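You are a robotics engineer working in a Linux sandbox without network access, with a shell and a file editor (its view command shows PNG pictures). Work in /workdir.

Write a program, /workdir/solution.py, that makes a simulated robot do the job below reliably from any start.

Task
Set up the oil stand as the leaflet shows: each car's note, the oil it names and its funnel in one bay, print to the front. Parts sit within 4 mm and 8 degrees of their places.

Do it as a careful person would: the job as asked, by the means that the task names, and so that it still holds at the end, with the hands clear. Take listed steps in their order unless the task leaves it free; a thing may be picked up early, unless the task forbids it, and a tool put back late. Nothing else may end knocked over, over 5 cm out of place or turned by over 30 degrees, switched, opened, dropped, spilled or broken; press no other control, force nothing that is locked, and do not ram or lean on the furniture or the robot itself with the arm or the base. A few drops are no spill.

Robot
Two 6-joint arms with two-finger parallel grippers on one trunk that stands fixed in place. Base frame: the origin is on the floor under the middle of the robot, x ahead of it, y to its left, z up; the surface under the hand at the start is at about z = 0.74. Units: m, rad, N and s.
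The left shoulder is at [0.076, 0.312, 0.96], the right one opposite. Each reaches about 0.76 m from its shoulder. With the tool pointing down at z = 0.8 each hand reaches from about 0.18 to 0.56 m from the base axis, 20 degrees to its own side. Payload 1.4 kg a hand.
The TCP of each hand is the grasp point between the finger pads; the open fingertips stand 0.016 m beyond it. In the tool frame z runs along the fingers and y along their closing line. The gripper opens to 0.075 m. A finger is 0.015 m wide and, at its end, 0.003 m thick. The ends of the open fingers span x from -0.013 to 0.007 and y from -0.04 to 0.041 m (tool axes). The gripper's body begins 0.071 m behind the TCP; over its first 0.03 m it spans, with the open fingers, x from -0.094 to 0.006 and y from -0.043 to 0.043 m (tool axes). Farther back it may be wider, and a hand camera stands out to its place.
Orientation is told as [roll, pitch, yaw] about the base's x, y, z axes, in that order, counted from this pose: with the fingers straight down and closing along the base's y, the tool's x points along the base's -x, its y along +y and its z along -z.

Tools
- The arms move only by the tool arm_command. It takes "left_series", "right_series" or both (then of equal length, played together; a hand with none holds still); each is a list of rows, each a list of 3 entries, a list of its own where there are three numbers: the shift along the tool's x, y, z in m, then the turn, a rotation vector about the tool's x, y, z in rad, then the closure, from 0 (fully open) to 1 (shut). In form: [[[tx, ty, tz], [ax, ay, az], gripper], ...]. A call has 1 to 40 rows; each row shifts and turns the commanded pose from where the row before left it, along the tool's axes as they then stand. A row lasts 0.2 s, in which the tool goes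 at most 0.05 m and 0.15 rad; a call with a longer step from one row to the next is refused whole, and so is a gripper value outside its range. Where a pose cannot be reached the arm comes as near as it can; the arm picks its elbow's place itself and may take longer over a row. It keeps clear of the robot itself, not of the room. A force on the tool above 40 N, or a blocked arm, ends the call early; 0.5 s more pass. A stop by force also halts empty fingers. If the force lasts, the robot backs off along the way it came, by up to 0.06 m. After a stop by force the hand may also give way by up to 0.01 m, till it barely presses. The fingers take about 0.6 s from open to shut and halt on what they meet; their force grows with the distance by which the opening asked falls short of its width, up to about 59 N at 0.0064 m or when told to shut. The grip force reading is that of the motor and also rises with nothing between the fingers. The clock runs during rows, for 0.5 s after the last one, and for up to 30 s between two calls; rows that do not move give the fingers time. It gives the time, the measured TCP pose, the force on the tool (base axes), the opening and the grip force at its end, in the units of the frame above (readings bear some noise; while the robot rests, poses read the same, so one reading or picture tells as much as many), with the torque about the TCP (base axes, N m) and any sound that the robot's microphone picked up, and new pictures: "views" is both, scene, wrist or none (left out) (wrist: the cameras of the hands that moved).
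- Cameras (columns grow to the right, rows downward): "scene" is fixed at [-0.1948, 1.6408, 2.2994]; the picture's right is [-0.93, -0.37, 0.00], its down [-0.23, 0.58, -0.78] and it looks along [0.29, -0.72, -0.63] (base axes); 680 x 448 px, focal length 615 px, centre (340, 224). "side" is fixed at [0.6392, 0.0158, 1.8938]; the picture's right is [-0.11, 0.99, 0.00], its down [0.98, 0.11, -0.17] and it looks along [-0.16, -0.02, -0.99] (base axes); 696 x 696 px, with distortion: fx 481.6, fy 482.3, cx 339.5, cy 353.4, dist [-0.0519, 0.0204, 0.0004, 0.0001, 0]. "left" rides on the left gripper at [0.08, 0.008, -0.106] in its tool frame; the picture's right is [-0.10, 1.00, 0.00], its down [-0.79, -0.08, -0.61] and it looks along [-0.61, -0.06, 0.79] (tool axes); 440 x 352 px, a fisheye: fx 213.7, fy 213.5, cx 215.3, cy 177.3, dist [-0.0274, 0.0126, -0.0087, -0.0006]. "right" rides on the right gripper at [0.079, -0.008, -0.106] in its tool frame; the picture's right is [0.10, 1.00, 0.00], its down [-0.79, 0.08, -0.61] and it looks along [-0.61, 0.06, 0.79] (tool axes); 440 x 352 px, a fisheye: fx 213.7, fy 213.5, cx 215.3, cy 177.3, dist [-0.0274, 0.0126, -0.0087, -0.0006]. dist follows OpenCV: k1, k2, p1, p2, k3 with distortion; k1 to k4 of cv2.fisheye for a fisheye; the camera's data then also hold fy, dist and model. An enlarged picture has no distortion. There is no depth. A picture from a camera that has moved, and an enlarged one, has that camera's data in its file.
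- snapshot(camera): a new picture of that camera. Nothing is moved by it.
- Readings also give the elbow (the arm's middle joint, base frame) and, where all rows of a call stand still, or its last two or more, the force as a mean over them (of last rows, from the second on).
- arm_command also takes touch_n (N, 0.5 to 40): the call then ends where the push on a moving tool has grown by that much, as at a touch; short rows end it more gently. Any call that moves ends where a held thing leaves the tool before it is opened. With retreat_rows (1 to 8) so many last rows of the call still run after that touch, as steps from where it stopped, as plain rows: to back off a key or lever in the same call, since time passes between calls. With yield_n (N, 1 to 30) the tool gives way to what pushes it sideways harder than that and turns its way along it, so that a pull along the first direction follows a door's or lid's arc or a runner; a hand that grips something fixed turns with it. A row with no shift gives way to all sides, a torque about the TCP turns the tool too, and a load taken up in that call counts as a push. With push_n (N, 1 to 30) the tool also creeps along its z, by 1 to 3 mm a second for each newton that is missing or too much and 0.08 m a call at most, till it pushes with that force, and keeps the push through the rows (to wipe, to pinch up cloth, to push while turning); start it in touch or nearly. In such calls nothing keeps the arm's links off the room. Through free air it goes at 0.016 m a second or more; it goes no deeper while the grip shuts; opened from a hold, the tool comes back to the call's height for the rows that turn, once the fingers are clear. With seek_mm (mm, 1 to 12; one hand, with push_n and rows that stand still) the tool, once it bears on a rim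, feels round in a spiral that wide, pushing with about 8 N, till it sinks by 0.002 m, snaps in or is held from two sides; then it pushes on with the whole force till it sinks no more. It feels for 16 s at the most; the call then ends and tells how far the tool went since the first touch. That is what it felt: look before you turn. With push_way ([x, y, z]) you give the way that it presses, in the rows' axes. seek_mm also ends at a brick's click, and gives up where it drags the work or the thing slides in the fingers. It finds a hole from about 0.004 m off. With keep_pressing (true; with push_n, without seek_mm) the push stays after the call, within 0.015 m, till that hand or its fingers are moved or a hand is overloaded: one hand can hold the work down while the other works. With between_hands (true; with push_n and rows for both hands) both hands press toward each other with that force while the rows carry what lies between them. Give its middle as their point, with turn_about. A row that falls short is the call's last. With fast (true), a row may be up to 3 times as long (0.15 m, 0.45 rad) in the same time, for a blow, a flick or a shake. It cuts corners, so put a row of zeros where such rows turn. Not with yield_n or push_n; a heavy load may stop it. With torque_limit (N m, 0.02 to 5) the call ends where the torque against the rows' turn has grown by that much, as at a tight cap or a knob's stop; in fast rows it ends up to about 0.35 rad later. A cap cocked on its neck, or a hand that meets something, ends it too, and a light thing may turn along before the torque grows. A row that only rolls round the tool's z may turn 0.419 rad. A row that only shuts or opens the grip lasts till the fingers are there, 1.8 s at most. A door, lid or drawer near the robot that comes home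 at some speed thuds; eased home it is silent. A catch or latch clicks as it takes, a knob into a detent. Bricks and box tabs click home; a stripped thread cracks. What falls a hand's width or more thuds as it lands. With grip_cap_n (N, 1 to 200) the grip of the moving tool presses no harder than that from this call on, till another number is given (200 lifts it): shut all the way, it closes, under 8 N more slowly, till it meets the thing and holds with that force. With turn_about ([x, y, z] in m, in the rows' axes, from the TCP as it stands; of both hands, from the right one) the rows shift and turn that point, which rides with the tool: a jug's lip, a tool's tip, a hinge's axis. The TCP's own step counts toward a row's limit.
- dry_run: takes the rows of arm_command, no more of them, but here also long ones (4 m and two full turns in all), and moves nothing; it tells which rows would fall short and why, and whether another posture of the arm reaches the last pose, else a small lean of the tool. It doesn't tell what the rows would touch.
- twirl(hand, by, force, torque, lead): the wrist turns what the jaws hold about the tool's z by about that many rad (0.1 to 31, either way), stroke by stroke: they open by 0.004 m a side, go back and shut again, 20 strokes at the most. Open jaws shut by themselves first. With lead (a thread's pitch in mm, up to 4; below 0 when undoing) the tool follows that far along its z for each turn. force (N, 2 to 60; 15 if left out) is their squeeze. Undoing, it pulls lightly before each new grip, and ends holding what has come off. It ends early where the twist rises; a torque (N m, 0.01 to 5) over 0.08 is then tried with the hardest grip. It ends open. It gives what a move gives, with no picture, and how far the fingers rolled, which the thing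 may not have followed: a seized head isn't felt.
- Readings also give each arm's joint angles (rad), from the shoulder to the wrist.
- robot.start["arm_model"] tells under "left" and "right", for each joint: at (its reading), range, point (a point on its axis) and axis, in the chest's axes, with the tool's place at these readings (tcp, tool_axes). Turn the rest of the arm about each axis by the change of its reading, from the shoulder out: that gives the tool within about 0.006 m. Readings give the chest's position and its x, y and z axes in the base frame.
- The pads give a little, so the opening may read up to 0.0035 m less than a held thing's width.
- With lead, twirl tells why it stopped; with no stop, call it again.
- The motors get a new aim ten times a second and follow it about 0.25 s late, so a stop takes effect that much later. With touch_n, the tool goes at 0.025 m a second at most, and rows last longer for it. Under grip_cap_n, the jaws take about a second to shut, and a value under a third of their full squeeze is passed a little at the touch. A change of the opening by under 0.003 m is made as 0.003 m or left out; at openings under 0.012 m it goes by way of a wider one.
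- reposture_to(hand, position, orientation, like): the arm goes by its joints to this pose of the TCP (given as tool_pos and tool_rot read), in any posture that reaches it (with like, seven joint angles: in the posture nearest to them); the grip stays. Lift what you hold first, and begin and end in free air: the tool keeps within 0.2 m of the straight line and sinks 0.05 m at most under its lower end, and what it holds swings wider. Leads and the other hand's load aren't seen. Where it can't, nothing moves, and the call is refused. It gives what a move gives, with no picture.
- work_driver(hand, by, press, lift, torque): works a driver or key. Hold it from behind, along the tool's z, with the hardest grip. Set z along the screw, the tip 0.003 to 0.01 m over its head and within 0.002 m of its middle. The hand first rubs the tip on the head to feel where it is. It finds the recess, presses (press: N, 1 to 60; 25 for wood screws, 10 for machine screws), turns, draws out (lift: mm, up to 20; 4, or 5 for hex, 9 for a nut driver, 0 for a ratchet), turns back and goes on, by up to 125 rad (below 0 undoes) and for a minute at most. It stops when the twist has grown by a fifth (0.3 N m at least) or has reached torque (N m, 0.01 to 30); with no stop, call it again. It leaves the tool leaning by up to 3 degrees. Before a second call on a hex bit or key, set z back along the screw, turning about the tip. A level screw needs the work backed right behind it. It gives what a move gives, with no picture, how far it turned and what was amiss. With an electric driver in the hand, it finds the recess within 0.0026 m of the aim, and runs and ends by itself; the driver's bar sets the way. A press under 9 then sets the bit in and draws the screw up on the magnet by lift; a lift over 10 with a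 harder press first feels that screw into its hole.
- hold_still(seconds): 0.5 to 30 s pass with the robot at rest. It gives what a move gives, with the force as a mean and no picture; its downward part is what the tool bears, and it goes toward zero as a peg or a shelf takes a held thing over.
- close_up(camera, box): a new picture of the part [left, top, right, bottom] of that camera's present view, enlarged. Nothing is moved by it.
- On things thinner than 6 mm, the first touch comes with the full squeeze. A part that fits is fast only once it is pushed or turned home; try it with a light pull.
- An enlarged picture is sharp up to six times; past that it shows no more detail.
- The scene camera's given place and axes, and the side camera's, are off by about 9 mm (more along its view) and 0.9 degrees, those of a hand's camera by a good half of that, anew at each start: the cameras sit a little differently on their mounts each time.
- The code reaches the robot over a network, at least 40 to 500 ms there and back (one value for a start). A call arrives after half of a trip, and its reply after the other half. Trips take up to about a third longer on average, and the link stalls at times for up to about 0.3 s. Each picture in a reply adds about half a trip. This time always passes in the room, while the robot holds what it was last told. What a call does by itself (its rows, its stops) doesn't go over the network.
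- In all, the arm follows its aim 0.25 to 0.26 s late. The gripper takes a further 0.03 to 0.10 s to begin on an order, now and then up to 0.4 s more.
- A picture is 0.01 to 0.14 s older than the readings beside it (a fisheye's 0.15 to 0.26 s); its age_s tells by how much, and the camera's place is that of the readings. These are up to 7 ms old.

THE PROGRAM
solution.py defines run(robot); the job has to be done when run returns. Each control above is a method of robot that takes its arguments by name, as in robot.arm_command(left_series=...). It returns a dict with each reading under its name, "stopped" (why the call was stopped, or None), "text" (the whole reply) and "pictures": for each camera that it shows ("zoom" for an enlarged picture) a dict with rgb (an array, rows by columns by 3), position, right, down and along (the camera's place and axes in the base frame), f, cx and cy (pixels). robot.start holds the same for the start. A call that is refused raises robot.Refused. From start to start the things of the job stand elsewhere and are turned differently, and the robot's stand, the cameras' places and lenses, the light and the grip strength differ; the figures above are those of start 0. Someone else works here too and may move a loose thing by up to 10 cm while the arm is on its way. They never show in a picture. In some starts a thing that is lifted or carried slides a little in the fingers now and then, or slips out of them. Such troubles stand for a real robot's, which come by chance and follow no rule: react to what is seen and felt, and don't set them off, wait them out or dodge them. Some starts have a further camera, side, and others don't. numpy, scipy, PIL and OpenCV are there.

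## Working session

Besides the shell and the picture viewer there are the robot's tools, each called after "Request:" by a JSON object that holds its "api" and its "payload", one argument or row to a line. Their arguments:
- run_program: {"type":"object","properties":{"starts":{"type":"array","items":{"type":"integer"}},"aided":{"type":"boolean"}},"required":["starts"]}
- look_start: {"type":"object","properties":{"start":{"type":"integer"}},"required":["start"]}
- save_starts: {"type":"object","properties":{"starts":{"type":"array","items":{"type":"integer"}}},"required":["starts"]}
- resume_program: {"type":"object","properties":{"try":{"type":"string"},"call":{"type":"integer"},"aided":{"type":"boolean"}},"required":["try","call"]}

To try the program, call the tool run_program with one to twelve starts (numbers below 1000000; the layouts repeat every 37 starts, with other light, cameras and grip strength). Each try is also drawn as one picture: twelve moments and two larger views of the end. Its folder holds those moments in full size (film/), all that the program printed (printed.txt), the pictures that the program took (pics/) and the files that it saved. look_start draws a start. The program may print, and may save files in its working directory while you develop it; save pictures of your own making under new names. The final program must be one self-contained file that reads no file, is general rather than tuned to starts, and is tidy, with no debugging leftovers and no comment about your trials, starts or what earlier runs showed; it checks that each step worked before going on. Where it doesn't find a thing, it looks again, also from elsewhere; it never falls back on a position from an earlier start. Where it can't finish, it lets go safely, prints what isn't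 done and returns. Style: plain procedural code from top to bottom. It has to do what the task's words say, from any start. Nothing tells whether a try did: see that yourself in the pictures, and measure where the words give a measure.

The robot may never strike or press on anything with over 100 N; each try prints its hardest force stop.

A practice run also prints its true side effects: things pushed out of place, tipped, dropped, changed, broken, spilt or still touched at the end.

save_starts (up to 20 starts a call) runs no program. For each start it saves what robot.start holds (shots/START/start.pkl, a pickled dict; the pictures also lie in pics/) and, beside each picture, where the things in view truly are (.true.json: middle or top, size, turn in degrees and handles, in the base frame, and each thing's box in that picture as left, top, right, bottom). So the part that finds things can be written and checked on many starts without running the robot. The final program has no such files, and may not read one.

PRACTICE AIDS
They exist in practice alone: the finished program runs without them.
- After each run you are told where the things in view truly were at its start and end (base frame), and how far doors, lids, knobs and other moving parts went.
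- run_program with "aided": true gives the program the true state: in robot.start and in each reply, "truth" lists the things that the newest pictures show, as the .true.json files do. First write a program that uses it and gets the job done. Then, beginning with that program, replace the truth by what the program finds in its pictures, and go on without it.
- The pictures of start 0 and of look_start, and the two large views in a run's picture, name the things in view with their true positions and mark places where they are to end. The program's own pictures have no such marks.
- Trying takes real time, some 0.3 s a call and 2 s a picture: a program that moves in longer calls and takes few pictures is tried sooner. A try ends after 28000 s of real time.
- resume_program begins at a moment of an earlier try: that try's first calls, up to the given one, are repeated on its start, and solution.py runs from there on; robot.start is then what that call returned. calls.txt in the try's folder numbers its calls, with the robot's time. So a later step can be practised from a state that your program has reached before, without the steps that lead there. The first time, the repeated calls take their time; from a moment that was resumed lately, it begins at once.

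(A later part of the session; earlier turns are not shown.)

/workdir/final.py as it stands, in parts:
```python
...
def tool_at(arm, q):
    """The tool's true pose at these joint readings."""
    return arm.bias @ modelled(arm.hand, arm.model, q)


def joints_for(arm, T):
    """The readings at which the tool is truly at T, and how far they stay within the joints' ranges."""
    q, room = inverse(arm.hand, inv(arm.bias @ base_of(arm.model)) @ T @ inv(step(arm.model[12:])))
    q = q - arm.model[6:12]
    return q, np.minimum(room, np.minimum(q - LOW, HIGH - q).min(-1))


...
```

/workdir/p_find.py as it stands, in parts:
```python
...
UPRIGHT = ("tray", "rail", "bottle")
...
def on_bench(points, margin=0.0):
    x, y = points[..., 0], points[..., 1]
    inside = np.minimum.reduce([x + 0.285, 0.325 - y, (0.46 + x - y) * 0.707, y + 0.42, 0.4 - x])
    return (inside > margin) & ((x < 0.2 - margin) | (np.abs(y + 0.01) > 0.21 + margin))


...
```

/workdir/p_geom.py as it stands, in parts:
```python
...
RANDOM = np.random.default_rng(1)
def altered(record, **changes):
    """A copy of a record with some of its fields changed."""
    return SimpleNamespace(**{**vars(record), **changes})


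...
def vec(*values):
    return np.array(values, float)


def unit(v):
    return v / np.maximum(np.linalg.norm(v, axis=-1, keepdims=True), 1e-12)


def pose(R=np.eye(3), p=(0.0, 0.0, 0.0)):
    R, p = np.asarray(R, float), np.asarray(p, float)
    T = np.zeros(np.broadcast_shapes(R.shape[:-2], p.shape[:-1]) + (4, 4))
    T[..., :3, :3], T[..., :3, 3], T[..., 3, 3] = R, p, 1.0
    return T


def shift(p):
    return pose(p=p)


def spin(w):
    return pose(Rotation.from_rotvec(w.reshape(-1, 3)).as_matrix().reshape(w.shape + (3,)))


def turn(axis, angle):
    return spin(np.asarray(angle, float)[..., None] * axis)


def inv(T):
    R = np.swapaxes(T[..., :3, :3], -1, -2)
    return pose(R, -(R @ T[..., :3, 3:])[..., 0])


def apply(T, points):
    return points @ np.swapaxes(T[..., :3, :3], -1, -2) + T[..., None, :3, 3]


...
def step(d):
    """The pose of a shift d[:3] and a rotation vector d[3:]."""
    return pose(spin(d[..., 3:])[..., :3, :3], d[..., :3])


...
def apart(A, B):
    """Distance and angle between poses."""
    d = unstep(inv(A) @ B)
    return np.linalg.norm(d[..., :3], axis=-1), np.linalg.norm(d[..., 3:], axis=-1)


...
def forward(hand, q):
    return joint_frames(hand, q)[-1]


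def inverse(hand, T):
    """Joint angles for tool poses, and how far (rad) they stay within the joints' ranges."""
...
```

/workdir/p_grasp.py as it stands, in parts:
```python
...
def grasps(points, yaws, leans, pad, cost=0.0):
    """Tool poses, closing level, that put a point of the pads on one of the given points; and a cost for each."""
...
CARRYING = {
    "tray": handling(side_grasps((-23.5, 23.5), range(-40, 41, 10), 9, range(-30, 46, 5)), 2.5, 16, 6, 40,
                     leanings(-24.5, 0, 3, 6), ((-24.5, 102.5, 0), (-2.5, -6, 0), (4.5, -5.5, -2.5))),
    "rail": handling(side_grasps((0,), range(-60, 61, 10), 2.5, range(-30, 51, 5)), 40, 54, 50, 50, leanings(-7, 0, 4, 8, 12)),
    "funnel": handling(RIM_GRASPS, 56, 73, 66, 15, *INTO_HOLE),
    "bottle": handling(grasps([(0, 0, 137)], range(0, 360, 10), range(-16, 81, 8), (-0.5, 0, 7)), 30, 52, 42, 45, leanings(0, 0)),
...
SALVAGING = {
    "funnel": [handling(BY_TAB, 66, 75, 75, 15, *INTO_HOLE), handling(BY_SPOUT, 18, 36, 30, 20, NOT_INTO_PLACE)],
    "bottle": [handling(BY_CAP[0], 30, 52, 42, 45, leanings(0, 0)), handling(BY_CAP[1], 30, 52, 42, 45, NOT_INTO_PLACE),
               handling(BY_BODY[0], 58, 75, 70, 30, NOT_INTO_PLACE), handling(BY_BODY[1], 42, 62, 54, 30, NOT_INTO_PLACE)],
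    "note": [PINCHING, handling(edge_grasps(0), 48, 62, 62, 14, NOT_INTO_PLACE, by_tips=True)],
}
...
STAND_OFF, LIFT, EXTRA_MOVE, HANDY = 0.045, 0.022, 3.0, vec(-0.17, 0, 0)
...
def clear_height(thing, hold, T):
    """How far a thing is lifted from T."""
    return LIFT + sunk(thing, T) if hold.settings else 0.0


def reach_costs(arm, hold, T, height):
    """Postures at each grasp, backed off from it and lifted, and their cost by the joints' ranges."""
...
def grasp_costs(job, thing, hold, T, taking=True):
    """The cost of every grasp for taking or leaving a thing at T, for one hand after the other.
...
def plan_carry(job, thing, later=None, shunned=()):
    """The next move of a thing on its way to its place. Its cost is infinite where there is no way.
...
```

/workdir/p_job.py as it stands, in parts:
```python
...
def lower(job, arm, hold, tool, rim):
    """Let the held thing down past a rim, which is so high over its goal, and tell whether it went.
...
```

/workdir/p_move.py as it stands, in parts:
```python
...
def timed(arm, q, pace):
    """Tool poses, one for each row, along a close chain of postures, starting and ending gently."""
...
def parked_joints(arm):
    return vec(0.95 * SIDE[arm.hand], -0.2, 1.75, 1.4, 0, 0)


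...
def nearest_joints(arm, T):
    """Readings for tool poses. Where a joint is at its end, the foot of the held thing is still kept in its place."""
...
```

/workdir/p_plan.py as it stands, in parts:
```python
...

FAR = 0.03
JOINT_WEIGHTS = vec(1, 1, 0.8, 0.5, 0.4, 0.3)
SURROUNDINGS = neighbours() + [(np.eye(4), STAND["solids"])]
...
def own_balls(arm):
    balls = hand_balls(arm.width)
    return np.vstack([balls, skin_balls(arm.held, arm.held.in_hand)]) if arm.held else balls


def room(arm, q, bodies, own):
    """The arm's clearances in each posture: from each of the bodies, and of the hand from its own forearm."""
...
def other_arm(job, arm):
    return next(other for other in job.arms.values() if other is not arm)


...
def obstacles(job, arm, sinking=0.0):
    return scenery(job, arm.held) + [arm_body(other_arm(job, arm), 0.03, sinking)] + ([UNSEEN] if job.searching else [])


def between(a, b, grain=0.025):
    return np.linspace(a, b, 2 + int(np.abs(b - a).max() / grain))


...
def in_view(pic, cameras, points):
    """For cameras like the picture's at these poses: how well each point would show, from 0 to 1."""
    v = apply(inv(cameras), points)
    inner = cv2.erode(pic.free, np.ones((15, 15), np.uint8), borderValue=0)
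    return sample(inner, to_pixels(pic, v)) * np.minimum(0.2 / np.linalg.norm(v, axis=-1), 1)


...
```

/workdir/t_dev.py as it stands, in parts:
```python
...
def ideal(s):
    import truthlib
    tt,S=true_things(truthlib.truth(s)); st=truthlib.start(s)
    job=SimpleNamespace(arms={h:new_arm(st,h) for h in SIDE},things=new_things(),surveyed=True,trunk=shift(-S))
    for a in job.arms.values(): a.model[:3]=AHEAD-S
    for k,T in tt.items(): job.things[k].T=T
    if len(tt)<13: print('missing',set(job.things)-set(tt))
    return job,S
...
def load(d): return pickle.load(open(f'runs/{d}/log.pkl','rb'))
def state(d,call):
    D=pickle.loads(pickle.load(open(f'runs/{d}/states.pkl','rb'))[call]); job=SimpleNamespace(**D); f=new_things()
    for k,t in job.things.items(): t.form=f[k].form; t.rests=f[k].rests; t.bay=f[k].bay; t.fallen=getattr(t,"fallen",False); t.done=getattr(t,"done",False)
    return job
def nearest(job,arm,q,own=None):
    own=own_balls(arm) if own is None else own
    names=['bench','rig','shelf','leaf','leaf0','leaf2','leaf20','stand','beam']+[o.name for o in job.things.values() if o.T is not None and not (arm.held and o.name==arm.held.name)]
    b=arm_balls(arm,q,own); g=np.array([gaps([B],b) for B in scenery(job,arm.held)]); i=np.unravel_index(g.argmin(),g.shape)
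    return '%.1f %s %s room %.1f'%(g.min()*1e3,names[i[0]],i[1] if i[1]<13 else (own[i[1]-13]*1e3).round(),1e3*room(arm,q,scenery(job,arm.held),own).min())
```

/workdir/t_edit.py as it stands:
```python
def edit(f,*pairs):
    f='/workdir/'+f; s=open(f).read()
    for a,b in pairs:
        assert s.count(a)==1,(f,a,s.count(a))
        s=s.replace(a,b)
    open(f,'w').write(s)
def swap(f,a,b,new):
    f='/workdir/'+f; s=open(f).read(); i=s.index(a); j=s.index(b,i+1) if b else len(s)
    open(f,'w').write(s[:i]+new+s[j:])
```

```bash
cd /workdir && cat > t32.py <<'E'
job,S=ideal(302); job.searching=False; print(S)
for n,t in job.things.items():
    if t.goal is not None and t.kind!='note' and n!='green bottle': t.T=t.goal
for a in job.arms.values(): a.q=parked_joints(a)
t=job.things['green bottle']; t.fallen=True
mid=vec(0.6,-0.368,0.761)-S
for ang in (-100,-90,-80):
  R=turn(Z,np.radians(ang))@t.rests[2]
  t.T=shift((mid-apply(R,vec(0,0,.073)[None])[0])*(1,1,0))@R
  print(ang,'cap',apply(t.T,vec(0,0,.137)[None])*1e3,'label',-t.T[:3,0])
  for hold in [CARRYING['bottle'],*SALVAGING['bottle']]:
    c=grasp_costs(job,t,hold,t.T); r=np.concatenate([reach_costs(a,hold,t.T,LIFT)[1] for a in job.arms.values()])
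    print('  w',hold.width,len(c),'reach',np.isfinite(r).sum(),r.min().round(2),'free',np.isfinite(c).sum(),c.min().round(2))
  m=plan_carry(job,t); print('  plan',m.cost)
  arm=job.arms['right']
  for hold in [CARRYING['bottle'],*SALVAGING['bottle']]:
    q,r=reach_costs(arm,hold,t.T,LIFT)
    for k in np.argsort(r)[:6]:
      if np.isfinite(r[k]):
        arm.width=hold.wide; T=t.T@hold.grasps[k]
        print('    w',hold.width,'r %.2f'%r[k],'z',T[:3,2],'y',T[:3,1],nearest(job,arm,q[0,k]) if not setattr(arm,'held',altered(t,in_hand=shift(-5*Z))) else '')
  arm.held=None
E
./mk t32.py
```

```text
[0.54 0.05 0.74]
-100 cap [[  53.39 -481.03   21.  ]] label [-0. -0. -1.]
  w 0.03 936 reach 15 0.0 free 0 inf
  w 0.03 240 reach 18 0.01 free 0 inf
  w 0.03 192 reach 9 0.01 free 0 inf
  w 0.058 288 reach 0 inf free 0 inf
  w 0.042 288 reach 0 inf free 0 inf
  plan inf
    w 0.03 r 0.00 z [ 0.65  0.33 -0.69] y [ 0.75 -0.13  0.64] -99.4 rig 10 room -99.4
    w 0.03 r 0.00 z [ 0.52  0.22 -0.82] y [ 0.85 -0.15  0.5 ] -80.4 rig [ -44.    0. -135.   36.] room -80.4
    w 0.03 r 0.01 z [ 0.52  0.35 -0.78] y [ 0.85 -0.15  0.5 ] -92.2 rig 9 room -92.2
    w 0.03 r 0.01 z [ 0.66  0.2  -0.73] y [ 0.75 -0.13  0.64] -80.5 rig 10 room -80.5
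    w 0.03 r 0.01 z [ 0.77  0.18 -0.61] y [ 0.63 -0.11  0.77] -86.9 rig 11 room -86.9
    w 0.03 r 0.01 z [ 0.52  0.09 -0.85] y [ 0.85 -0.15  0.5 ] -69.3 rig [-88. -36. -93.   9.] room -69.3
    w 0.03 r 0.01 z [ 0.49 -0.09 -0.87] y [ 0.85 -0.15  0.5 ] -61.5 rig [-80. -14. -82.  22.] room -61.5
    w 0.03 r 0.01 z [ 0.7  -0.12 -0.71] y [ 0.7  -0.12  0.71] -62.1 rig [-80.  14. -82.  22.] room -62.1
    w 0.03 r 0.02 z [ 0.85 -0.15 -0.5 ] y [ 0.49 -0.09  0.87] -59.2 rig [-80.  14. -82.  22.] room -59.2
    w 0.03 r 0.02 z [ 0.25 -0.04 -0.97] y [ 0.95 -0.17  0.26] -57.5 rig [-81. -39. -56.  17.] room -57.5
    w 0.03 r 0.04 z [ 0.25 -0.04 -0.97] y [-0.95  0.17 -0.26] -46.3 rig [  82.    0. -112.   25.] room -46.3
    w 0.03 r 0.04 z [ 0.49 -0.09 -0.87] y [-0.85  0.15 -0.5 ] -66.9 rig [  82.    0. -112.   25.] room -66.9
    w 0.03 r 0.01 z [ 0.34 -0.57 -0.75] y [-0.85  0.15 -0.5 ] -28.4 rig [-24.  39. -56.  17.] room -28.4
    w 0.03 r 0.02 z [ 0.43 -0.34 -0.84] y [-0.85  0.15 -0.5 ] -32.3 rig [  82.    0. -112.   25.] room -32.3
    w 0.03 r 0.02 z [ 0.78 -0.4  -0.48] y [-0.49  0.09 -0.87] -37.3 rig [-13.  36. -76.   9.] room -37.3
    w 0.03 r 0.03 z [ 0.43 -0.34 -0.84] y [ 0.85 -0.15  0.5 ] -38.8 rig [-80.  14. -82.  22.] room -38.8
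    w 0.03 r 0.03 z [ 0.78 -0.4  -0.48] y [ 0.49 -0.09  0.87] -50.3 rig 9 room -50.3
    w 0.03 r 0.07 z [ 0.65 -0.62 -0.43] y [ 0.49 -0.09  0.87] -43.8 rig 9 room -43.8
-90 cap [[  64.5 -482.    21. ]] label [-0. -0. -1.]
  w 0.03 936 reach 11 0.0 free 0 inf
  w 0.03 240 reach 13 0.0 free 0 inf
  w 0.03 192 reach 9 0.01 free 0 inf
  w 0.058 288 reach 0 inf free 0 inf
  w 0.042 288 reach 0 inf free 0 inf
  plan inf
    w 0.03 r 0.00 z [ 0.63  0.17 -0.75] y [0.77 0.   0.64] -78.0 rig 10 room -78.0
    w 0.03 r 0.00 z [ 0.73  0.31 -0.61] y [0.64 0.   0.77] -99.8 rig 10 room -99.8
    w 0.03 r 0.00 z [ 0.61  0.31 -0.73] y [0.77 0.   0.64] -88.2 rig 9 room -88.2
    w 0.03 r 0.00 z [ 0.75  0.17 -0.63] y [0.64 0.   0.77] -82.5 rig 11 room -82.5
    w 0.03 r 0.00 z [ 0.85  0.17 -0.49] y [0.5  0.   0.87] -86.7 rig 11 room -86.7
    w 0.03 r 0.01 z [ 0.49  0.17 -0.85] y [0.87 0.   0.5 ] -67.6 rig [ -44.    0. -135.   36.] room -67.6
    w 0.03 r 0.00 z [ 0.5   0.   -0.87] y [0.87 0.   0.5 ] -55.7 rig [-88. -36. -93.   9.] room -55.7
    w 0.03 r 0.00 z [ 0.71  0.   -0.71] y [0.71 0.   0.71] -68.5 rig [-88. -36. -93.   9.] room -68.5
    w 0.03 r 0.01 z [ 0.87  0.   -0.5 ] y [0.5  0.   0.87] -71.6 rig [-80. -14. -82.  22.] room -71.6
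    w 0.03 r 0.12 z [ 0.26  0.   -0.97] y [0.97 0.   0.26] -39.9 rig 9 room -39.9
    w 0.03 r 0.12 z [ 0.87  0.   -0.5 ] y [-0.5  -0.   -0.87] -79.5 rig [  82.    0. -112.   25.] room -79.5
    w 0.03 r 0.16 z [ 0.71  0.   -0.71] y [-0.71 -0.   -0.71] -74.6 rig [  82.    0. -112.   25.] room -74.6
    w 0.03 r 0.01 z [ 0.48 -0.26 -0.84] y [0.87 0.   0.5 ] -50.1 rig [-81. -39. -56.  17.] room -50.1
    w 0.03 r 0.01 z [ 0.43 -0.5  -0.75] y [0.87 0.   0.5 ] -26.8 rig [-81. -39. -56.  17.] room -26.8
    w 0.03 r 0.02 z [ 0.84 -0.26 -0.48] y [0.5  0.   0.87] -47.8 rig [-80. -14. -82.  22.] room -47.8
    w 0.03 r 0.03 z [ 0.75 -0.5  -0.43] y [0.5  0.   0.87] -41.2 rig 9 room -41.2
    w 0.03 r 0.04 z [ 0.35 -0.71 -0.61] y [0.87 0.   0.5 ] -30.0 rig [ -6. -39. -56.  17.] room -30.0
    w 0.03 r 0.04 z [ 0.61 -0.71 -0.35] y [0.5  0.   0.87] -36.9 rig [-25. -36. -76.   9.] room -36.9
-80 cap [[  75.61 -481.03   21.  ]] label [-0. -0. -1.]
  w 0.03 936 reach 7 0.0 free 0 inf
  w 0.03 240 reach 8 0.0 free 0 inf
  w 0.03 192 reach 11 0.0 free 0 inf
  w 0.058 288 reach 16 0.29 free 0 inf
  w 0.042 288 reach 0 inf free 0 inf
  plan inf
    w 0.03 r 0.00 z [ 0.71  0.3  -0.63] y [0.63 0.11 0.77] -97.6 rig 10 room -97.6
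    w 0.03 r 0.00 z [ 0.81  0.32 -0.49] y [0.49 0.09 0.87] -104.9 rig 11 room -104.9
    w 0.03 r 0.01 z [ 0.59  0.28 -0.75] y [0.75 0.13 0.64] -83.1 rig 9 room -83.1
    w 0.03 r 0.01 z [ 0.66  0.43 -0.61] y [0.63 0.11 0.77] -105.7 rig 9 room -105.7
    w 0.03 r 0.05 z [ 0.55  0.41 -0.73] y [0.75 0.13 0.64] -97.1 rig 9 room -97.1
    w 0.03 r 0.07 z [ 0.45  0.26 -0.85] y [0.85 0.15 0.5 ] -70.1 rig 9 room -70.1
    w 0.03 r 0.00 z [ 0.7   0.12 -0.71] y [0.7  0.12 0.71] -68.8 rig 10 room -68.8
    w 0.03 r 0.00 z [ 0.85  0.15 -0.5 ] y [0.49 0.09 0.87] -81.5 rig 11 room -81.5
    w 0.03 r 0.01 z [ 0.49  0.09 -0.87] y [0.85 0.15 0.5 ] -53.1 rig 10 room -53.1
    w 0.03 r 0.40 z [ 0.85  0.15 -0.5 ] y [-0.49 -0.09 -0.87] -67.1 rig [  55.    0. -122.   22.] room -67.1
    w 0.03 r 0.71 z [ 0.7   0.12 -0.71] y [-0.7  -0.12 -0.71] -56.6 rig [  55.    0. -122.   22.] room -56.6
    w 0.03 r 0.87 z [ 0.25  0.04 -0.97] y [-0.95 -0.17 -0.26] -10.0 rig [-52.  36. -43.  13.] room -10.0
    w 0.03 r 0.00 z [ 0.52 -0.17 -0.84] y [0.85 0.15 0.5 ] -42.6 rig [-88. -36. -93.   9.] room -42.6
    w 0.03 r 0.00 z [ 0.51 -0.42 -0.75] y [0.85 0.15 0.5 ] -39.4 rig [-81. -39. -56.  17.] room -39.4
    w 0.03 r 0.01 z [ 0.47 -0.63 -0.61] y [0.85 0.15 0.5 ] -25.1 rig [ -6. -39. -56.  17.] room -25.1
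    w 0.03 r 0.01 z [ 0.87 -0.11 -0.48] y [0.49 0.09 0.87] -63.2 rig [-80. -14. -82.  22.] room -63.2
    w 0.03 r 0.03 z [ 0.83 -0.36 -0.43] y [0.49 0.09 0.87] -42.9 rig [-81. -39. -56.  17.] room -42.9
    w 0.03 r 0.05 z [ 0.73 -0.59 -0.35] y [0.49 0.09 0.87] -36.6 rig [-13. -36. -93.   9.] room -36.6
    w 0.058 r 0.29 z [ 0.12 -0.7  -0.71] y [ 0.98  0.17 -0.  ] -12.3 rig [ -0. -45. -31.  10.] room -12.3
    w 0.058 r 0.34 z [ 0.09 -0.49 -0.87] y [-0.98 -0.17  0.  ] -25.4 rig [-52.  48. -43.  13.] room -25.4
    w 0.058 r 0.34 z [ 0.12 -0.7  -0.71] y [ 0.98  0.17 -0.  ] -15.8 rig [ -0. -45. -31.  10.] room -15.8
    w 0.058 r 0.39 z [ 0.09 -0.49 -0.87] y [-0.98 -0.17  0.  ] -21.9 rig [-40.  48. -43.  13.] room -21.9
    w 0.058 r 0.45 z [ 0.12 -0.7  -0.71] y [ 0.98  0.17 -0.  ] -18.9 rig [ -0. -45. -31.  10.] room -18.9
    w 0.058 r 0.51 z [ 0.09 -0.49 -0.87] y [-0.98 -0.17  0.  ] -20.7 rig [-19.  45. -31.  10.] room -20.7
```

```bash
cd /workdir && cat > t33.py <<'E'
for f in sorted(glob.glob('runs/038_*/moves.pkl')+glob.glob('runs/040_*/moves.pkl')):
    M=pickle.load(open(f,'rb')); print(f.split('/')[1])
    cur=None
    for call,hand,qs,q0,q,held,sag in M:
        if held is None: cur=None; continue
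        T=forward(hand,qs)
        if cur is None: cur=forward(hand,q0)
        far=np.linalg.norm(np.diff(T[:,:3,3],axis=0),axis=1).sum()
        if far<0.09: continue
        up=cur[2,:3]; tilt=np.degrees(np.arccos(np.clip(T[:,2,:3]@up,-1,1))); h=(T[:,2,3]-cur[2,3])*1e3
        if 'bottle' in held or 'tray' in held or 'rail' in held: print('  ',call,held,'rows',len(qs),'len %.0f'%(far*1e3),'h mean %.0f max %.0f'%(h.mean(),h.max()),'tilt mean %.0f max %.0f'%(tilt.mean(),tilt.max()))
E
./mk t33.py; grep -h "STOP call" runs/0[2-4]*/printed.txt | grep "left the tool" | wc -l; for f in $(grep -l "STOP call.*left the tool" runs/0[1-4]*/printed.txt); do echo $f; grep -E "PLAN call|STOP call.*left the tool" $f | grep -B1 "STOP call" | grep -v "^--" | cut -c1-90; done
```

```text
038_start49
   59 drip tray rows 33 len 400 h mean 64 max 86 tilt mean 5 max 7
   88 funnel rail rows 27 len 356 h mean 120 max 165 tilt mean 6 max 11
   114 blue bottle rows 40 len 628 h mean 151 max 238 tilt mean 19 max 30
   305 grey bottle rows 41 len 502 h mean 93 max 135 tilt mean 4 max 6
   326 grey bottle rows 27 len 249 h mean 55 max 63 tilt mean 8 max 13
   350 blue bottle rows 18 len 199 h mean 71 max 97 tilt mean 4 max 6
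   377 green bottle rows 50 len 618 h mean 80 max 151 tilt mean 13 max 21
   401 green bottle rows 26 len 179 h mean 58 max 84 tilt mean 4 max 7
038_start56
   53 drip tray rows 27 len 299 h mean 107 max 136 tilt mean 6 max 10
   90 blue bottle rows 17 len 172 h mean 46 max 66 tilt mean 6 max 13
   111 funnel rail rows 24 len 252 h mean 111 max 155 tilt mean 7 max 10
   247 green bottle rows 37 len 535 h mean 135 max 203 tilt mean 10 max 18
   600 grey bottle rows 54 len 731 h mean 171 max 296 tilt mean 10 max 20
   627 grey bottle rows 29 len 322 h mean 64 max 81 tilt mean 10 max 17
   649 blue bottle rows 38 len 362 h mean 111 max 159 tilt mean 7 max 10
   674 green bottle rows 23 len 177 h mean 68 max 90 tilt mean 4 max 7
038_start66
   36 drip tray rows 21 len 244 h mean 57 max 76 tilt mean 6 max 11
   77 funnel rail rows 26 len 375 h mean 124 max 158 tilt mean 6 max 10
   280 grey bottle rows 71 len 315 h mean 71 max 87 tilt mean 16 max 24
   304 blue bottle rows 74 len 791 h mean 177 max 314 tilt mean 22 max 34
   329 green bottle rows 49 len 542 h mean 79 max 100 tilt mean 9 max 16
   354 green bottle rows 24 len 206 h mean 61 max 81 tilt mean 4 max 6
038_start70
   37 drip tray rows 23 len 243 h mean 54 max 64 tilt mean 4 max 8
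   55 drip tray rows 27 len 251 h mean 74 max 108 tilt mean 4 max 8
   113 funnel rail rows 21 len 297 h mean 108 max 169 tilt mean 2 max 2
   273 grey bottle rows 28 len 341 h mean 98 max 128 tilt mean 8 max 15
   302 blue bottle rows 56 len 807 h mean 116 max 159 tilt mean 17 max 31
   326 blue bottle rows 33 len 227 h mean 73 max 110 tilt mean 7 max 14
   346 green bottle rows 38 len 440 h mean 75 max 94 tilt mean 16 max 26
040_start58
   36 drip tray rows 15 len 210 h mean 65 max 96 tilt mean 3 max 6
   66 funnel rail rows 22 len 243 h mean 114 max 171 tilt mean 1 max 2
   226 grey bottle rows 65 len 250 h mean 63 max 101 tilt mean 7 max 11
   250 blue bottle rows 57 len 479 h mean 90 max 136 tilt mean 15 max 26
   272 green bottle rows 39 len 585 h mean 161 max 240 tilt mean 6 max 10
040_start60
   41 drip tray rows 24 len 251 h mean 78 max 123 tilt mean 3 max 5
   64 funnel rail rows 27 len 333 h mean 112 max 172 tilt mean 6 max 9
   98 green bottle rows 33 len 482 h mean 132 max 195 tilt mean 16 max 23
   248 grey bottle rows 46 len 236 h mean 75 max 121 tilt mean 9 max 16
   271 blue bottle rows 46 len 638 h mean 198 max 305 tilt mean 13 max 25
   293 green bottle rows 23 len 282 h mean 89 max 132 tilt mean 16 max 31
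040_start69
   59 drip tray rows 22 len 279 h mean 70 max 104 tilt mean 6 max 7
   85 funnel rail rows 26 len 318 h mean 106 max 166 tilt mean 6 max 9
   111 blue bottle rows 31 len 436 h mean 135 max 188 tilt mean 9 max 13
   198 green bottle rows 48 len 759 h mean 145 max 189 tilt mean 13 max 19
   320 grey bottle rows 19 len 215 h mean 77 max 101 tilt mean 4 max 5
   342 blue bottle rows 16 len 142 h mean 69 max 85 tilt mean 6 max 9
   365 green bottle rows 20 len 238 h mean 71 max 91 tilt mean 3 max 6
040_start72
   38 drip tray rows 26 len 252 h mean 69 max 93 tilt mean 7 max 10
   58 drip tray rows 25 len 261 h mean 59 max 75 tilt mean 9 max 21
   85 funnel rail rows 29 len 366 h mean 122 max 195 tilt mean 5 max 8
   263 grey bottle rows 46 len 396 h mean 135 max 178 tilt mean 18 max 28
   283 blue bottle rows 39 len 515 h mean 108 max 143 tilt mean 14 max 30
   311 green bottle rows 35 len 535 h mean 113 max 150 tilt mean 7 max 12
   332 green bottle rows 45 len 172 h mean 53 max 80 tilt mean 7 max 14
   351 green bottle rows 31 len 169 h mean 69 max 95 tilt mean 4 max 7
21
runs/022_start2/printed.txt
PLAN call 165 orange funnel twist cost 0.2 left yaw -30 lean 30 y -2 to [46.8 83.7 35.4  4
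   STOP call 174 stopped in row 3 (left hand): the held thing left the tool; the commanded
runs/027_start10/printed.txt
PLAN call 352 green bottle set cost 0.8 right yaw 40 lean 48 y 4 to [-10.5 -78.   10.4   0
   STOP call 360 stopped in row 7 (right hand): the held thing left the tool; the commande
runs/028_start10/printed.txt
PLAN call 430 orange note set cost 1.0 left yaw -90 lean 40 y 9 to [-60.5  78.   10.4   0.
   STOP call 461 stopped in row 6 (left hand): the held thing left the tool; the commanded
runs/029_start10/printed.txt
PLAN call 422 blue note set cost 0.8 left yaw -90 lean 30 y 9 to [-60.5   0.   10.4   0.  
   STOP call 431 stopped in row 8 (left hand): the held thing left the tool; the commanded
runs/030_start48/printed.txt
PLAN call 29 drip tray set cost 2.2 left yaw -90 lean 15 y 39 to [49.5  0.  11.7  0.  -3. 
   STOP call 38 stopped in row 8 (left hand): the held thing left the tool; the commanded 
runs/035_start51/printed.txt
PLAN call 52 funnel rail set w40 cost 0.7 left yaw -90 lean 40 y 9 to [ 49.5   0.  108.9  
   STOP call 61 stopped in row 7 (left hand): the held thing left the tool; the commanded 
runs/035_start52/printed.txt
PLAN call 328 green bottle set w30 cost 0.4 right yaw -0 lean 32 y 0 to [-10.5 -78.   10.4
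   STOP call 336 stopped in row 8 (right hand): the held thing left the tool; the commande
PLAN call 401 blue note set w2 cost 0.9 left yaw -90 lean 20 y -1 to [-60.5   0.   10.4   
   STOP call 411 stopped in row 6 (left hand): the held thing left the tool; the commanded
PLAN call 685 blue note stop w68 cost 9.4 right yaw -0 lean 80 y 0 to [-124.2  -27.     1.
   STOP call 693 stopped in row 11 (right hand): the held thing left the tool; the command
PLAN call 703 blue note stop w68 cost 6.7 left yaw -180 lean -70 y -0 to [-124.2  -27.    
   STOP call 712 stopped in row 14 (left hand): the held thing left the tool; the commande
PLAN call 978 blue note set w68 cost 6.8 right yaw -0 lean 60 y 0 to [-60.5   0.   10.4   
   STOP call 1005 stopped in row 5 (right hand): the held thing left the tool; the command
runs/035_start55/printed.txt
PLAN call 122 funnel rail set w40 cost 3.2 right yaw 90 lean 45 y -19 to [ 49.3   0.  109.
   STOP call 131 stopped in row 8 (right hand): the held thing left the tool; the commande
PLAN call 141 funnel rail set w40 cost 3.3 right yaw 90 lean 45 y -49 to [ 49.4   0.  109.
   STOP call 151 stopped in row 8 (right hand): the held thing left the tool; the commande
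runs/037_start104/printed.txt
PLAN call 310 grey bottle stop w30 cost 4.0 left yaw 130 lean 40 y 4 to [-190.  -15.    0.
   STOP call 321 stopped in row 8 (left hand): the held thing left the tool; the commanded
runs/038_start49/printed.txt
PLAN call 444 blue note set w2 cost 0.8 left yaw -90 lean 30 y 9 to [-60.5   0.   10.4   0
   STOP call 453 stopped in row 8 (left hand): the held thing left the tool; the commanded
PLAN call 462 blue note set w68 cost 3.8 left yaw 0 lean -75 y 0 to [-60.5   0.   10.4   0
   STOP call 470 stopped in row 23 (left hand): the held thing left the tool; the commande
runs/038_start70/printed.txt
PLAN call 28 drip tray set w2 cost 0.3 left yaw -90 lean 5 y -1 to [49.5  0.  10.4  0.   0
   STOP call 37 stopped in row 6 (left hand): the held thing left the tool; the commanded 
PLAN call 85 funnel rail set w40 cost 0.5 left yaw -90 lean 40 y 9 to [ 49.5   0.  108.4  
   STOP call 93 stopped in row 5 (left hand): the held thing left the tool; the commanded 
runs/039_start9/printed.txt
PLAN call 558 blue note set w2 cost 4.3 right yaw 90 lean 30 y -9 to [-60.5   0.   10.4   
   STOP call 559 stopped in row 34 (left hand): the held thing left the tool; the commande
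runs/040_start72/printed.txt
PLAN call 29 drip tray set w2 cost 1.4 left yaw -90 lean 25 y 29 to [49.5  0.  11.7  0.  -
   STOP call 38 stopped in row 4 (left hand): the held thing left the tool; the commanded 
PLAN call 324 green bottle set w30 cost 0.4 right yaw -20 lean 32 y -1 to [-10.5 -78.   10
   STOP call 332 stopped in row 17 (right hand): the held thing left the tool; the command
```

```bash
cd /workdir && cat t_edit.py; grep -n "def route" -A50 p_plan.py | head -70; grep -n "note(\|show(" p_*.py | head -30
```

```text
def edit(f,*pairs):
    f='/workdir/'+f; s=open(f).read()
    for a,b in pairs:
        assert s.count(a)==1,(f,a,s.count(a))
        s=s.replace(a,b)
    open(f,'w').write(s)
def swap(f,a,b,new):
    f='/workdir/'+f; s=open(f).read(); i=s.index(a); j=s.index(b,i+1) if b else len(s)
    open(f,'w').write(s[:i]+new+s[j:])
102:def route(job, arm, goal):
103-    """Postures up to the goal, to each of which the arm can go straight by its joints, or None.
104-
105-    The shortest chain through random postures is checked; a spot that is not free makes all ways near it dearer."""
106-    bodies, own = obstacles(job, arm), own_balls(arm)
107-    ends = np.array([arm.q, goal])
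108-    end_tools, end_room = tool_at(arm, ends), room(arm, ends, bodies, own)
109-    up = arm.held.in_hand[:3, 2] if arm.held and arm.held.kind in UPRIGHT else None
110-
111-    def free(q):
112-        tools = tool_at(arm, q)
113-        far, angle = apart(tools[:, None, None], end_tools[:, None])
114-        needed = np.minimum(end_room + 0.3 * far, 0) + 0.7 * np.maximum(end_room, 0) - 0.001 + 0.06 * far + 0.006 * angle
115-        ok = (room(arm, q, bodies, own) > np.minimum(needed.min(1), 0.02)).all(1)
116-        return ok if up is None else ok & (tools[:, 2, :3] @ up > min(0.85, (end_tools[:, 2, :3] @ up).min() - 0.1))
117-
118-    if free(between(*ends)).all():
119-        return [goal]
120-    for count, scatter in ((400, 1.0), (1500, 1.3), (2500, 1.8)):
121-        away = [shift(d * way) @ T for T in end_tools for d in (0.02, 0.04, 0.07, 0.11)
122-                for way in (Z, -T[:3, 2], unit(Z - T[:3, 2]), unit(Z - 2 * X))]
123-        line = tool_at(arm, ends[0] + np.clip(RANDOM.uniform(-0.3, 1.3, (count, 1)), 0, 1) * (ends[1] - ends[0]))
124-        noise = RANDOM.normal(size=(count, 6)) * vec(0.07, 0.07, 0.06, 0.25, 0.25, 0.35)
125-        noise *= RANDOM.uniform(0.2, scatter, (count, 1))
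126-        tools = pose(spin(noise[:, 3:])[:, :3, :3] @ line[:, :3, :3], line[:, :3, 3] + noise[:, :3] + (-0.02, 0, 0.08))
127-        q, slack = joints_for(arm, np.concatenate([away, tools]))
128-        nodes = np.vstack([ends, q[slack > 0.05][free(q[slack > 0.05])][:400]])
129-        length = np.linalg.norm((nodes[:, None] - nodes) * JOINT_WEIGHTS, axis=-1)
130-        cost, checked = length + 0.12, np.zeros(length.shape, bool)
131-        for _ in range(count // 8):
132-            before = dijkstra(cost, indices=1, return_predecessors=True)[1]
133-            if before[0] < 0:
134-                break
135-            chain = [0]
136-            while chain[-1] != 1:
137-                chain.append(before[chain[-1]])
138-            for i, j in zip(chain, chain[1:]):
139-                q = between(nodes[i], nodes[j])
140-                bad = [] if checked[i, j] else q[~free(q)]
141-                checked[i, j] = checked[j, i] = True
142-                if len(bad):
143-                    far = np.linalg.norm((nodes - bad[len(bad) // 2]) * JOINT_WEIGHTS, axis=1)
144-                    cost += 0.15 * np.exp((length - far - far[:, None]) / 0.03) * ~checked
145-                    cost[i, j] = cost[j, i] = 0
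146-                    break
147-            else:
148-                return list(nodes[chain[1:]])
149-    return None
150-
151-
152-def in_view(pic, cameras, points):
p_find.py:322:        note("find", thing, found)
p_job.py:26:    note("pre-grasp", thing, found)
p_job.py:40:    note("gripped", thing, None, arm, tool)
p_job.py:66:    note("in hand", thing, found, arm)
p_job.py:71:        note("watched", thing, found, arm)
p_job.py:87:        note("down %d" % len(stops), arm.held, None, arm, tool)
p_job.py:101:        note("hover", thing, None, arm, T @ inv(thing.in_hand))
p_job.py:129:            note("bottom", thing, None, arm, target @ hand)
p_job.py:147:def read_note(job, arm, hold):
p_job.py:167:        read_note(job, giver, pinch)
p_job.py:169:    show(move)
p_job.py:195:        note("bottom", thing, None, arm, move.target @ inv(thing.in_hand))
p_job.py:248:        show(job.move)
```

```bash
cd /workdir && cat > t4e.py <<'E'
from t_edit import *
swap('p_plan.py','def route(job, arm, goal):','def in_view(','''def fall_risk(arm, q):
    """How badly a held bottle would fall in these postures: the worse the higher it is, the more it slants and
    the nearer it is to the end of the free bench."""
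    if not arm.held or arm.held.kind != "bottle":
        return np.zeros(len(q))
    T = tool_at(arm, q) @ arm.held.in_hand
    aside = sum(~on_bench(T[:, :3, 3], margin) for margin in (0, 0.05, 0.1))
    return np.abs(T[:, 2, 3] - CARRY_HEIGHT) / 0.025 + np.hypot(T[:, 2, 0], T[:, 2, 1]) / 0.08 + aside


def shortest_chain(cost, last):
    before, chain = dijkstra(cost, indices=last, return_predecessors=True)[1], [0]
    while chain[-1] != last and before[0] >= 0:
        chain.append(before[chain[-1]])
    return chain


def cheapest_way(arm, way, tools, free, tries):
    """A chain of postures with the ends of this one, which may lead through any of the tool poses; or None.

    The cheapest chain is checked; a spot that is not free makes all ways near it dearer."""
    q, slack = joints_for(arm, tools)
    nodes = np.vstack([way, q[slack > 0.05][free(q[slack > 0.05])][:400]])
    length, risk = np.linalg.norm((nodes[:, None] - nodes) * JOINT_WEIGHTS, axis=-1), fall_risk(arm, nodes)
    rate = 1 + (risk + risk[:, None]) / 2
    cost, checked, chain = (length + 0.12) * rate, np.zeros(length.shape, bool), range(len(way))
    for _ in range(tries):
        unchecked = [(i, j) for i, j in zip(chain, chain[1:]) if not checked[i, j]]
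        if not unchecked:
            break
        for i, j in unchecked:
            q = between(nodes[i], nodes[j])
            bad, checked[i, j], checked[j, i] = q[~free(q)], True, True
            cost[i, j] = cost[j, i] = 0 if len(bad) else (length[i, j] + 0.12) * (1 + fall_risk(arm, q).mean())
            if len(bad):
                far = np.linalg.norm((nodes - bad[len(bad) // 2]) * JOINT_WEIGHTS, axis=1)
                cost += 0.15 * rate * np.exp((length - far - far[:, None]) / 0.03) * ~checked
                break
        chain = shortest_chain(cost, len(way) - 1)
    chain = shortest_chain(cost * checked, len(way) - 1)
    return nodes[chain] if len(chain) > 1 else None


def detours(arm, ends, count, scatter):
    """Tool poses away from two postures, and random ones between and above them."""
    away = [shift(d * way) @ T for T in tool_at(arm, ends) for d in (0.02, 0.04, 0.07, 0.11)
            for way in (Z, -T[:3, 2], unit(Z - T[:3, 2]), unit(Z - 2 * X))]
    line = tool_at(arm, ends[0] + np.clip(RANDOM.uniform(-0.3, 1.3, (count, 1)), 0, 1) * (ends[1] - ends[0]))
    noise = RANDOM.normal(size=(count, 6)) * vec(0.07, 0.07, 0.06, 0.25, 0.25, 0.35) * RANDOM.uniform(0.2, scatter, (count, 1))
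    tools = pose(spin(noise[:, 3:])[:, :3, :3] @ line[:, :3, :3], line[:, :3, 3] + noise[:, :3] + (-0.02, 0, 0.08))
    return np.concatenate([away, tools])


def level_detours(arm, way, count, scatter):
    """Random tool poses along a chain of postures, in which the held thing is upright and mostly lower."""
    line = np.vstack([between(a, b) for a, b in zip(way, way[1:])])
    T = tool_at(arm, line[RANDOM.integers(len(line), size=count)]) @ arm.held.in_hand
    noise = RANDOM.normal(size=(count, 6)) * vec(0.07, 0.07, 0.03, 0.015, 0.015, 0.45) * scatter
    foot = T[:, :3, 3] + noise[:, :3]
    foot[:, 2] = np.maximum(foot[:, 2] * RANDOM.uniform(1 - scatter, 1, count), CARRY_HEIGHT)
    return shift(foot) @ turn(Z, np.arctan2(T[:, 1, 0], T[:, 0, 0])) @ spin(noise[:, 3:]) @ inv(arm.held.in_hand)


def route(job, arm, goal):
    """Postures up to the goal, to each of which the arm can go straight by its joints, or None.

    A bottle is kept as low and as upright as the room allows."""
    bodies, own = obstacles(job, arm), own_balls(arm)
    ends = np.array([arm.q, goal])
    end_tools, end_room = tool_at(arm, ends), room(arm, ends, bodies, own)
    up = arm.held.in_hand[:3, 2] if arm.held and arm.held.kind in UPRIGHT else None

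    def free(q):
        tools = tool_at(arm, q)
        far, angle = apart(tools[:, None, None], end_tools[:, None])
        needed = np.minimum(end_room + 0.3 * far, 0) + 0.7 * np.maximum(end_room, 0) - 0.001 + 0.06 * far + 0.006 * angle
        ok = (room(arm, q, bodies, own) > np.minimum(needed.min(1), 0.02)).all(1)
        return ok if up is None else ok & (tools[:, 2, :3] @ up > min(0.85, (end_tools[:, 2, :3] @ up).min() - 0.1))

    way = ends if free(between(*ends)).all() else None
    for count, scatter in ((400, 1.0), (1500, 1.3), (2500, 1.8)):
        if way is None:
            way = cheapest_way(arm, ends, detours(arm, ends, count, scatter), free, count // 8)
    if way is None:
        return None
    if arm.held and arm.held.kind == "bottle" and end_tools[1, 2, :3] @ up > 0.95:
        for scatter in (1.2, 0.8, 0.5, 0.25):
            way = cheapest_way(arm, way, level_detours(arm, way, 900, scatter), free, 80)
    return list(way[1:])


''')
edit('p_plan.py',('FAR = 0.03\n','FAR, CARRY_HEIGHT = 0.03, 0.035\n'))
E
python t4e.py
cat > t34.py <<'E'
import re,os
def cases(pat):
    for f in sorted(glob.glob('runs/%s/printed.txt'%pat)):
        d=f.split('/')[1]
        for l in open(f):
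            m=re.match(r'PLAN call (\d+) (\w+ bottle) (set|stop) w30 cost \S+ (\w+) yaw (\S+) lean (\S+) y \S+ to \[(.*)\]',l)
            if m: yield d,int(m[1]),m[2],m[4],float(m[5]),float(m[6]),np.array(m[7].split(),float)
C=list(cases('038_*'))+list(cases('040_*')); part,n=int(sys.argv[1]),int(sys.argv[2])
out=[]
for d,call,nm,hand,yaw,lean,to in C[part::n]:
    job=state(d,call); t=job.things[nm]; arm=job.arms[hand]; hold=CARRYING['bottle']; job.searching=False
    G=hold.grasps; k=np.argmin(np.abs((np.degrees(np.arctan2(-G[:,0,1],G[:,1,1]))-yaw+180)%360-180)+np.abs(np.degrees(np.arcsin(-G[:,2,0]))-lean))
    target=step(np.r_[to[:3]*1e-3,np.radians(to[3:])]); o=other_arm(job,arm); o.q=parked_joints(o); arm.bias=np.eye(4)
    arm.held=t; t.in_hand=inv(G[k]); arm.width=.03; T0=t.T
    arm.q=nearest_joints(arm,shift(clear_height(t,hold,t.T)*Z)@t.T@G[k]); goal=nearest_joints(arm,shift(clear_height(t,hold,target)*Z)@target@G[k])
    t0=time.time(); r=route(job,arm,goal); dt=time.time()-t0
    if r is None: print(d,call,nm,'NONE'); continue
    T=np.concatenate([timed(arm,between(a,b),.6) for a,b in zip([arm.q,*r],r)]); q=inverse(hand,T)[0]; B=tool_at(arm,q)@t.in_hand
    h=B[:,2,3]*1e3; tilt=np.degrees(np.arccos(np.clip(B[:,2,2],-1,1)))
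    print(d,call,nm,'nodes',len(r),'rows',len(q),'h mean %.0f max %.0f tilt mean %.0f max %.0f risk %.0f  %.1fs'%(h.mean(),h.max(),tilt.mean(),tilt.max(),fall_risk(arm,q).sum(),dt),flush=True)
    out.append((d,call,nm,B,{k:x.T for k,x in job.things.items()}))
pickle.dump(out,open('v/routes%d.pkl'%part,'wb'))
E
nproc; for i in 0 1 2 3; do ./mk t34.py $i 4 > o34_$i.txt 2>&1 & done; wait; cat o34_?.txt | sort
```

```text
2
038_start49 104 blue bottle nodes 6 rows 42 h mean 105 max 178 tilt mean 4 max 9 risk 164  20.3s
038_start49 292 grey bottle nodes 7 rows 54 h mean 56 max 106 tilt mean 1 max 5 risk 70  16.2s
038_start49 318 grey bottle nodes 4 rows 42 h mean 40 max 51 tilt mean 1 max 3 risk 23  15.1s
038_start49 339 blue bottle nodes 2 rows 16 h mean 42 max 50 tilt mean 1 max 2 risk 9  5.9s
038_start49 367 green bottle nodes 4 rows 41 h mean 32 max 37 tilt mean 0 max 1 risk 22  18.8s
038_start49 393 green bottle nodes 4 rows 34 h mean 37 max 50 tilt mean 1 max 2 risk 15  12.8s
038_start56 239 green bottle nodes 6 rows 51 h mean 39 max 54 tilt mean 1 max 2 risk 32  22.2s
038_start56 588 grey bottle NONE
038_start56 617 grey bottle nodes 4 rows 36 h mean 43 max 55 tilt mean 1 max 2 risk 20  9.5s
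038_start56 640 blue bottle nodes 5 rows 68 h mean 36 max 50 tilt mean 1 max 4 risk 39  20.2s
038_start56 664 green bottle nodes 3 rows 29 h mean 41 max 52 tilt mean 1 max 2 risk 15  6.7s
038_start56 80 blue bottle nodes 3 rows 18 h mean 32 max 35 tilt mean 0 max 0 risk 15  4.4s
038_start66 269 grey bottle nodes 6 rows 77 h mean 67 max 92 tilt mean 1 max 2 risk 112  18.7s
038_start66 294 blue bottle NONE
038_start66 319 green bottle nodes 5 rows 52 h mean 33 max 36 tilt mean 1 max 2 risk 38  19.1s
038_start66 345 green bottle nodes 2 rows 23 h mean 41 max 50 tilt mean 1 max 4 risk 17  4.3s
038_start70 263 grey bottle nodes 5 rows 34 h mean 54 max 86 tilt mean 1 max 2 risk 44  12.1s
038_start70 290 blue bottle nodes 6 rows 70 h mean 69 max 109 tilt mean 8 max 24 risk 229  32.5s
038_start70 317 blue bottle nodes 4 rows 33 h mean 39 max 50 tilt mean 0 max 1 risk 10  5.6s
038_start70 337 green bottle nodes 6 rows 51 h mean 35 max 51 tilt mean 2 max 6 risk 52  25.5s
040_start58 216 grey bottle nodes 4 rows 67 h mean 38 max 51 tilt mean 1 max 2 risk 26  17.1s
040_start58 241 blue bottle nodes 4 rows 57 h mean 76 max 111 tilt mean 9 max 23 risk 213  21.9s
040_start58 263 green bottle nodes 4 rows 35 h mean 40 max 53 tilt mean 0 max 0 risk 28  19.3s
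040_start60 238 grey bottle nodes 4 rows 56 h mean 36 max 51 tilt mean 2 max 6 risk 31  16.4s
040_start60 262 blue bottle nodes 5 rows 40 h mean 121 max 210 tilt mean 1 max 6 risk 161  14.6s
040_start60 285 green bottle nodes 2 rows 17 h mean 41 max 50 tilt mean 0 max 0 risk 6  4.6s
040_start60 86 green bottle nodes 6 rows 43 h mean 96 max 198 tilt mean 5 max 12 risk 173  19.6s
040_start69 102 blue bottle nodes 4 rows 38 h mean 107 max 152 tilt mean 1 max 4 risk 135  18.1s
040_start69 188 green bottle nodes 6 rows 58 h mean 65 max 96 tilt mean 3 max 9 risk 133  11.4s
040_start69 311 grey bottle nodes 3 rows 28 h mean 39 max 51 tilt mean 0 max 1 risk 10  2.3s
040_start69 334 blue bottle nodes 2 rows 14 h mean 44 max 50 tilt mean 0 max 1 risk 6  3.6s
040_start69 356 green bottle nodes 2 rows 19 h mean 48 max 68 tilt mean 1 max 3 risk 18  4.5s
040_start72 252 grey bottle nodes 5 rows 46 h mean 81 max 117 tilt mean 7 max 16 risk 163  14.5s
040_start72 275 blue bottle nodes 5 rows 39 h mean 107 max 165 tilt mean 3 max 7 risk 143  11.0s
040_start72 300 green bottle nodes 4 rows 40 h mean 32 max 35 tilt mean 1 max 2 risk 23  17.3s
040_start72 324 green bottle nodes 4 rows 52 h mean 36 max 51 tilt mean 1 max 3 risk 19  15.5s
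040_start72 342 green bottle nodes 3 rows 33 h mean 40 max 52 tilt mean 1 max 1 risk 17  3.6s
```

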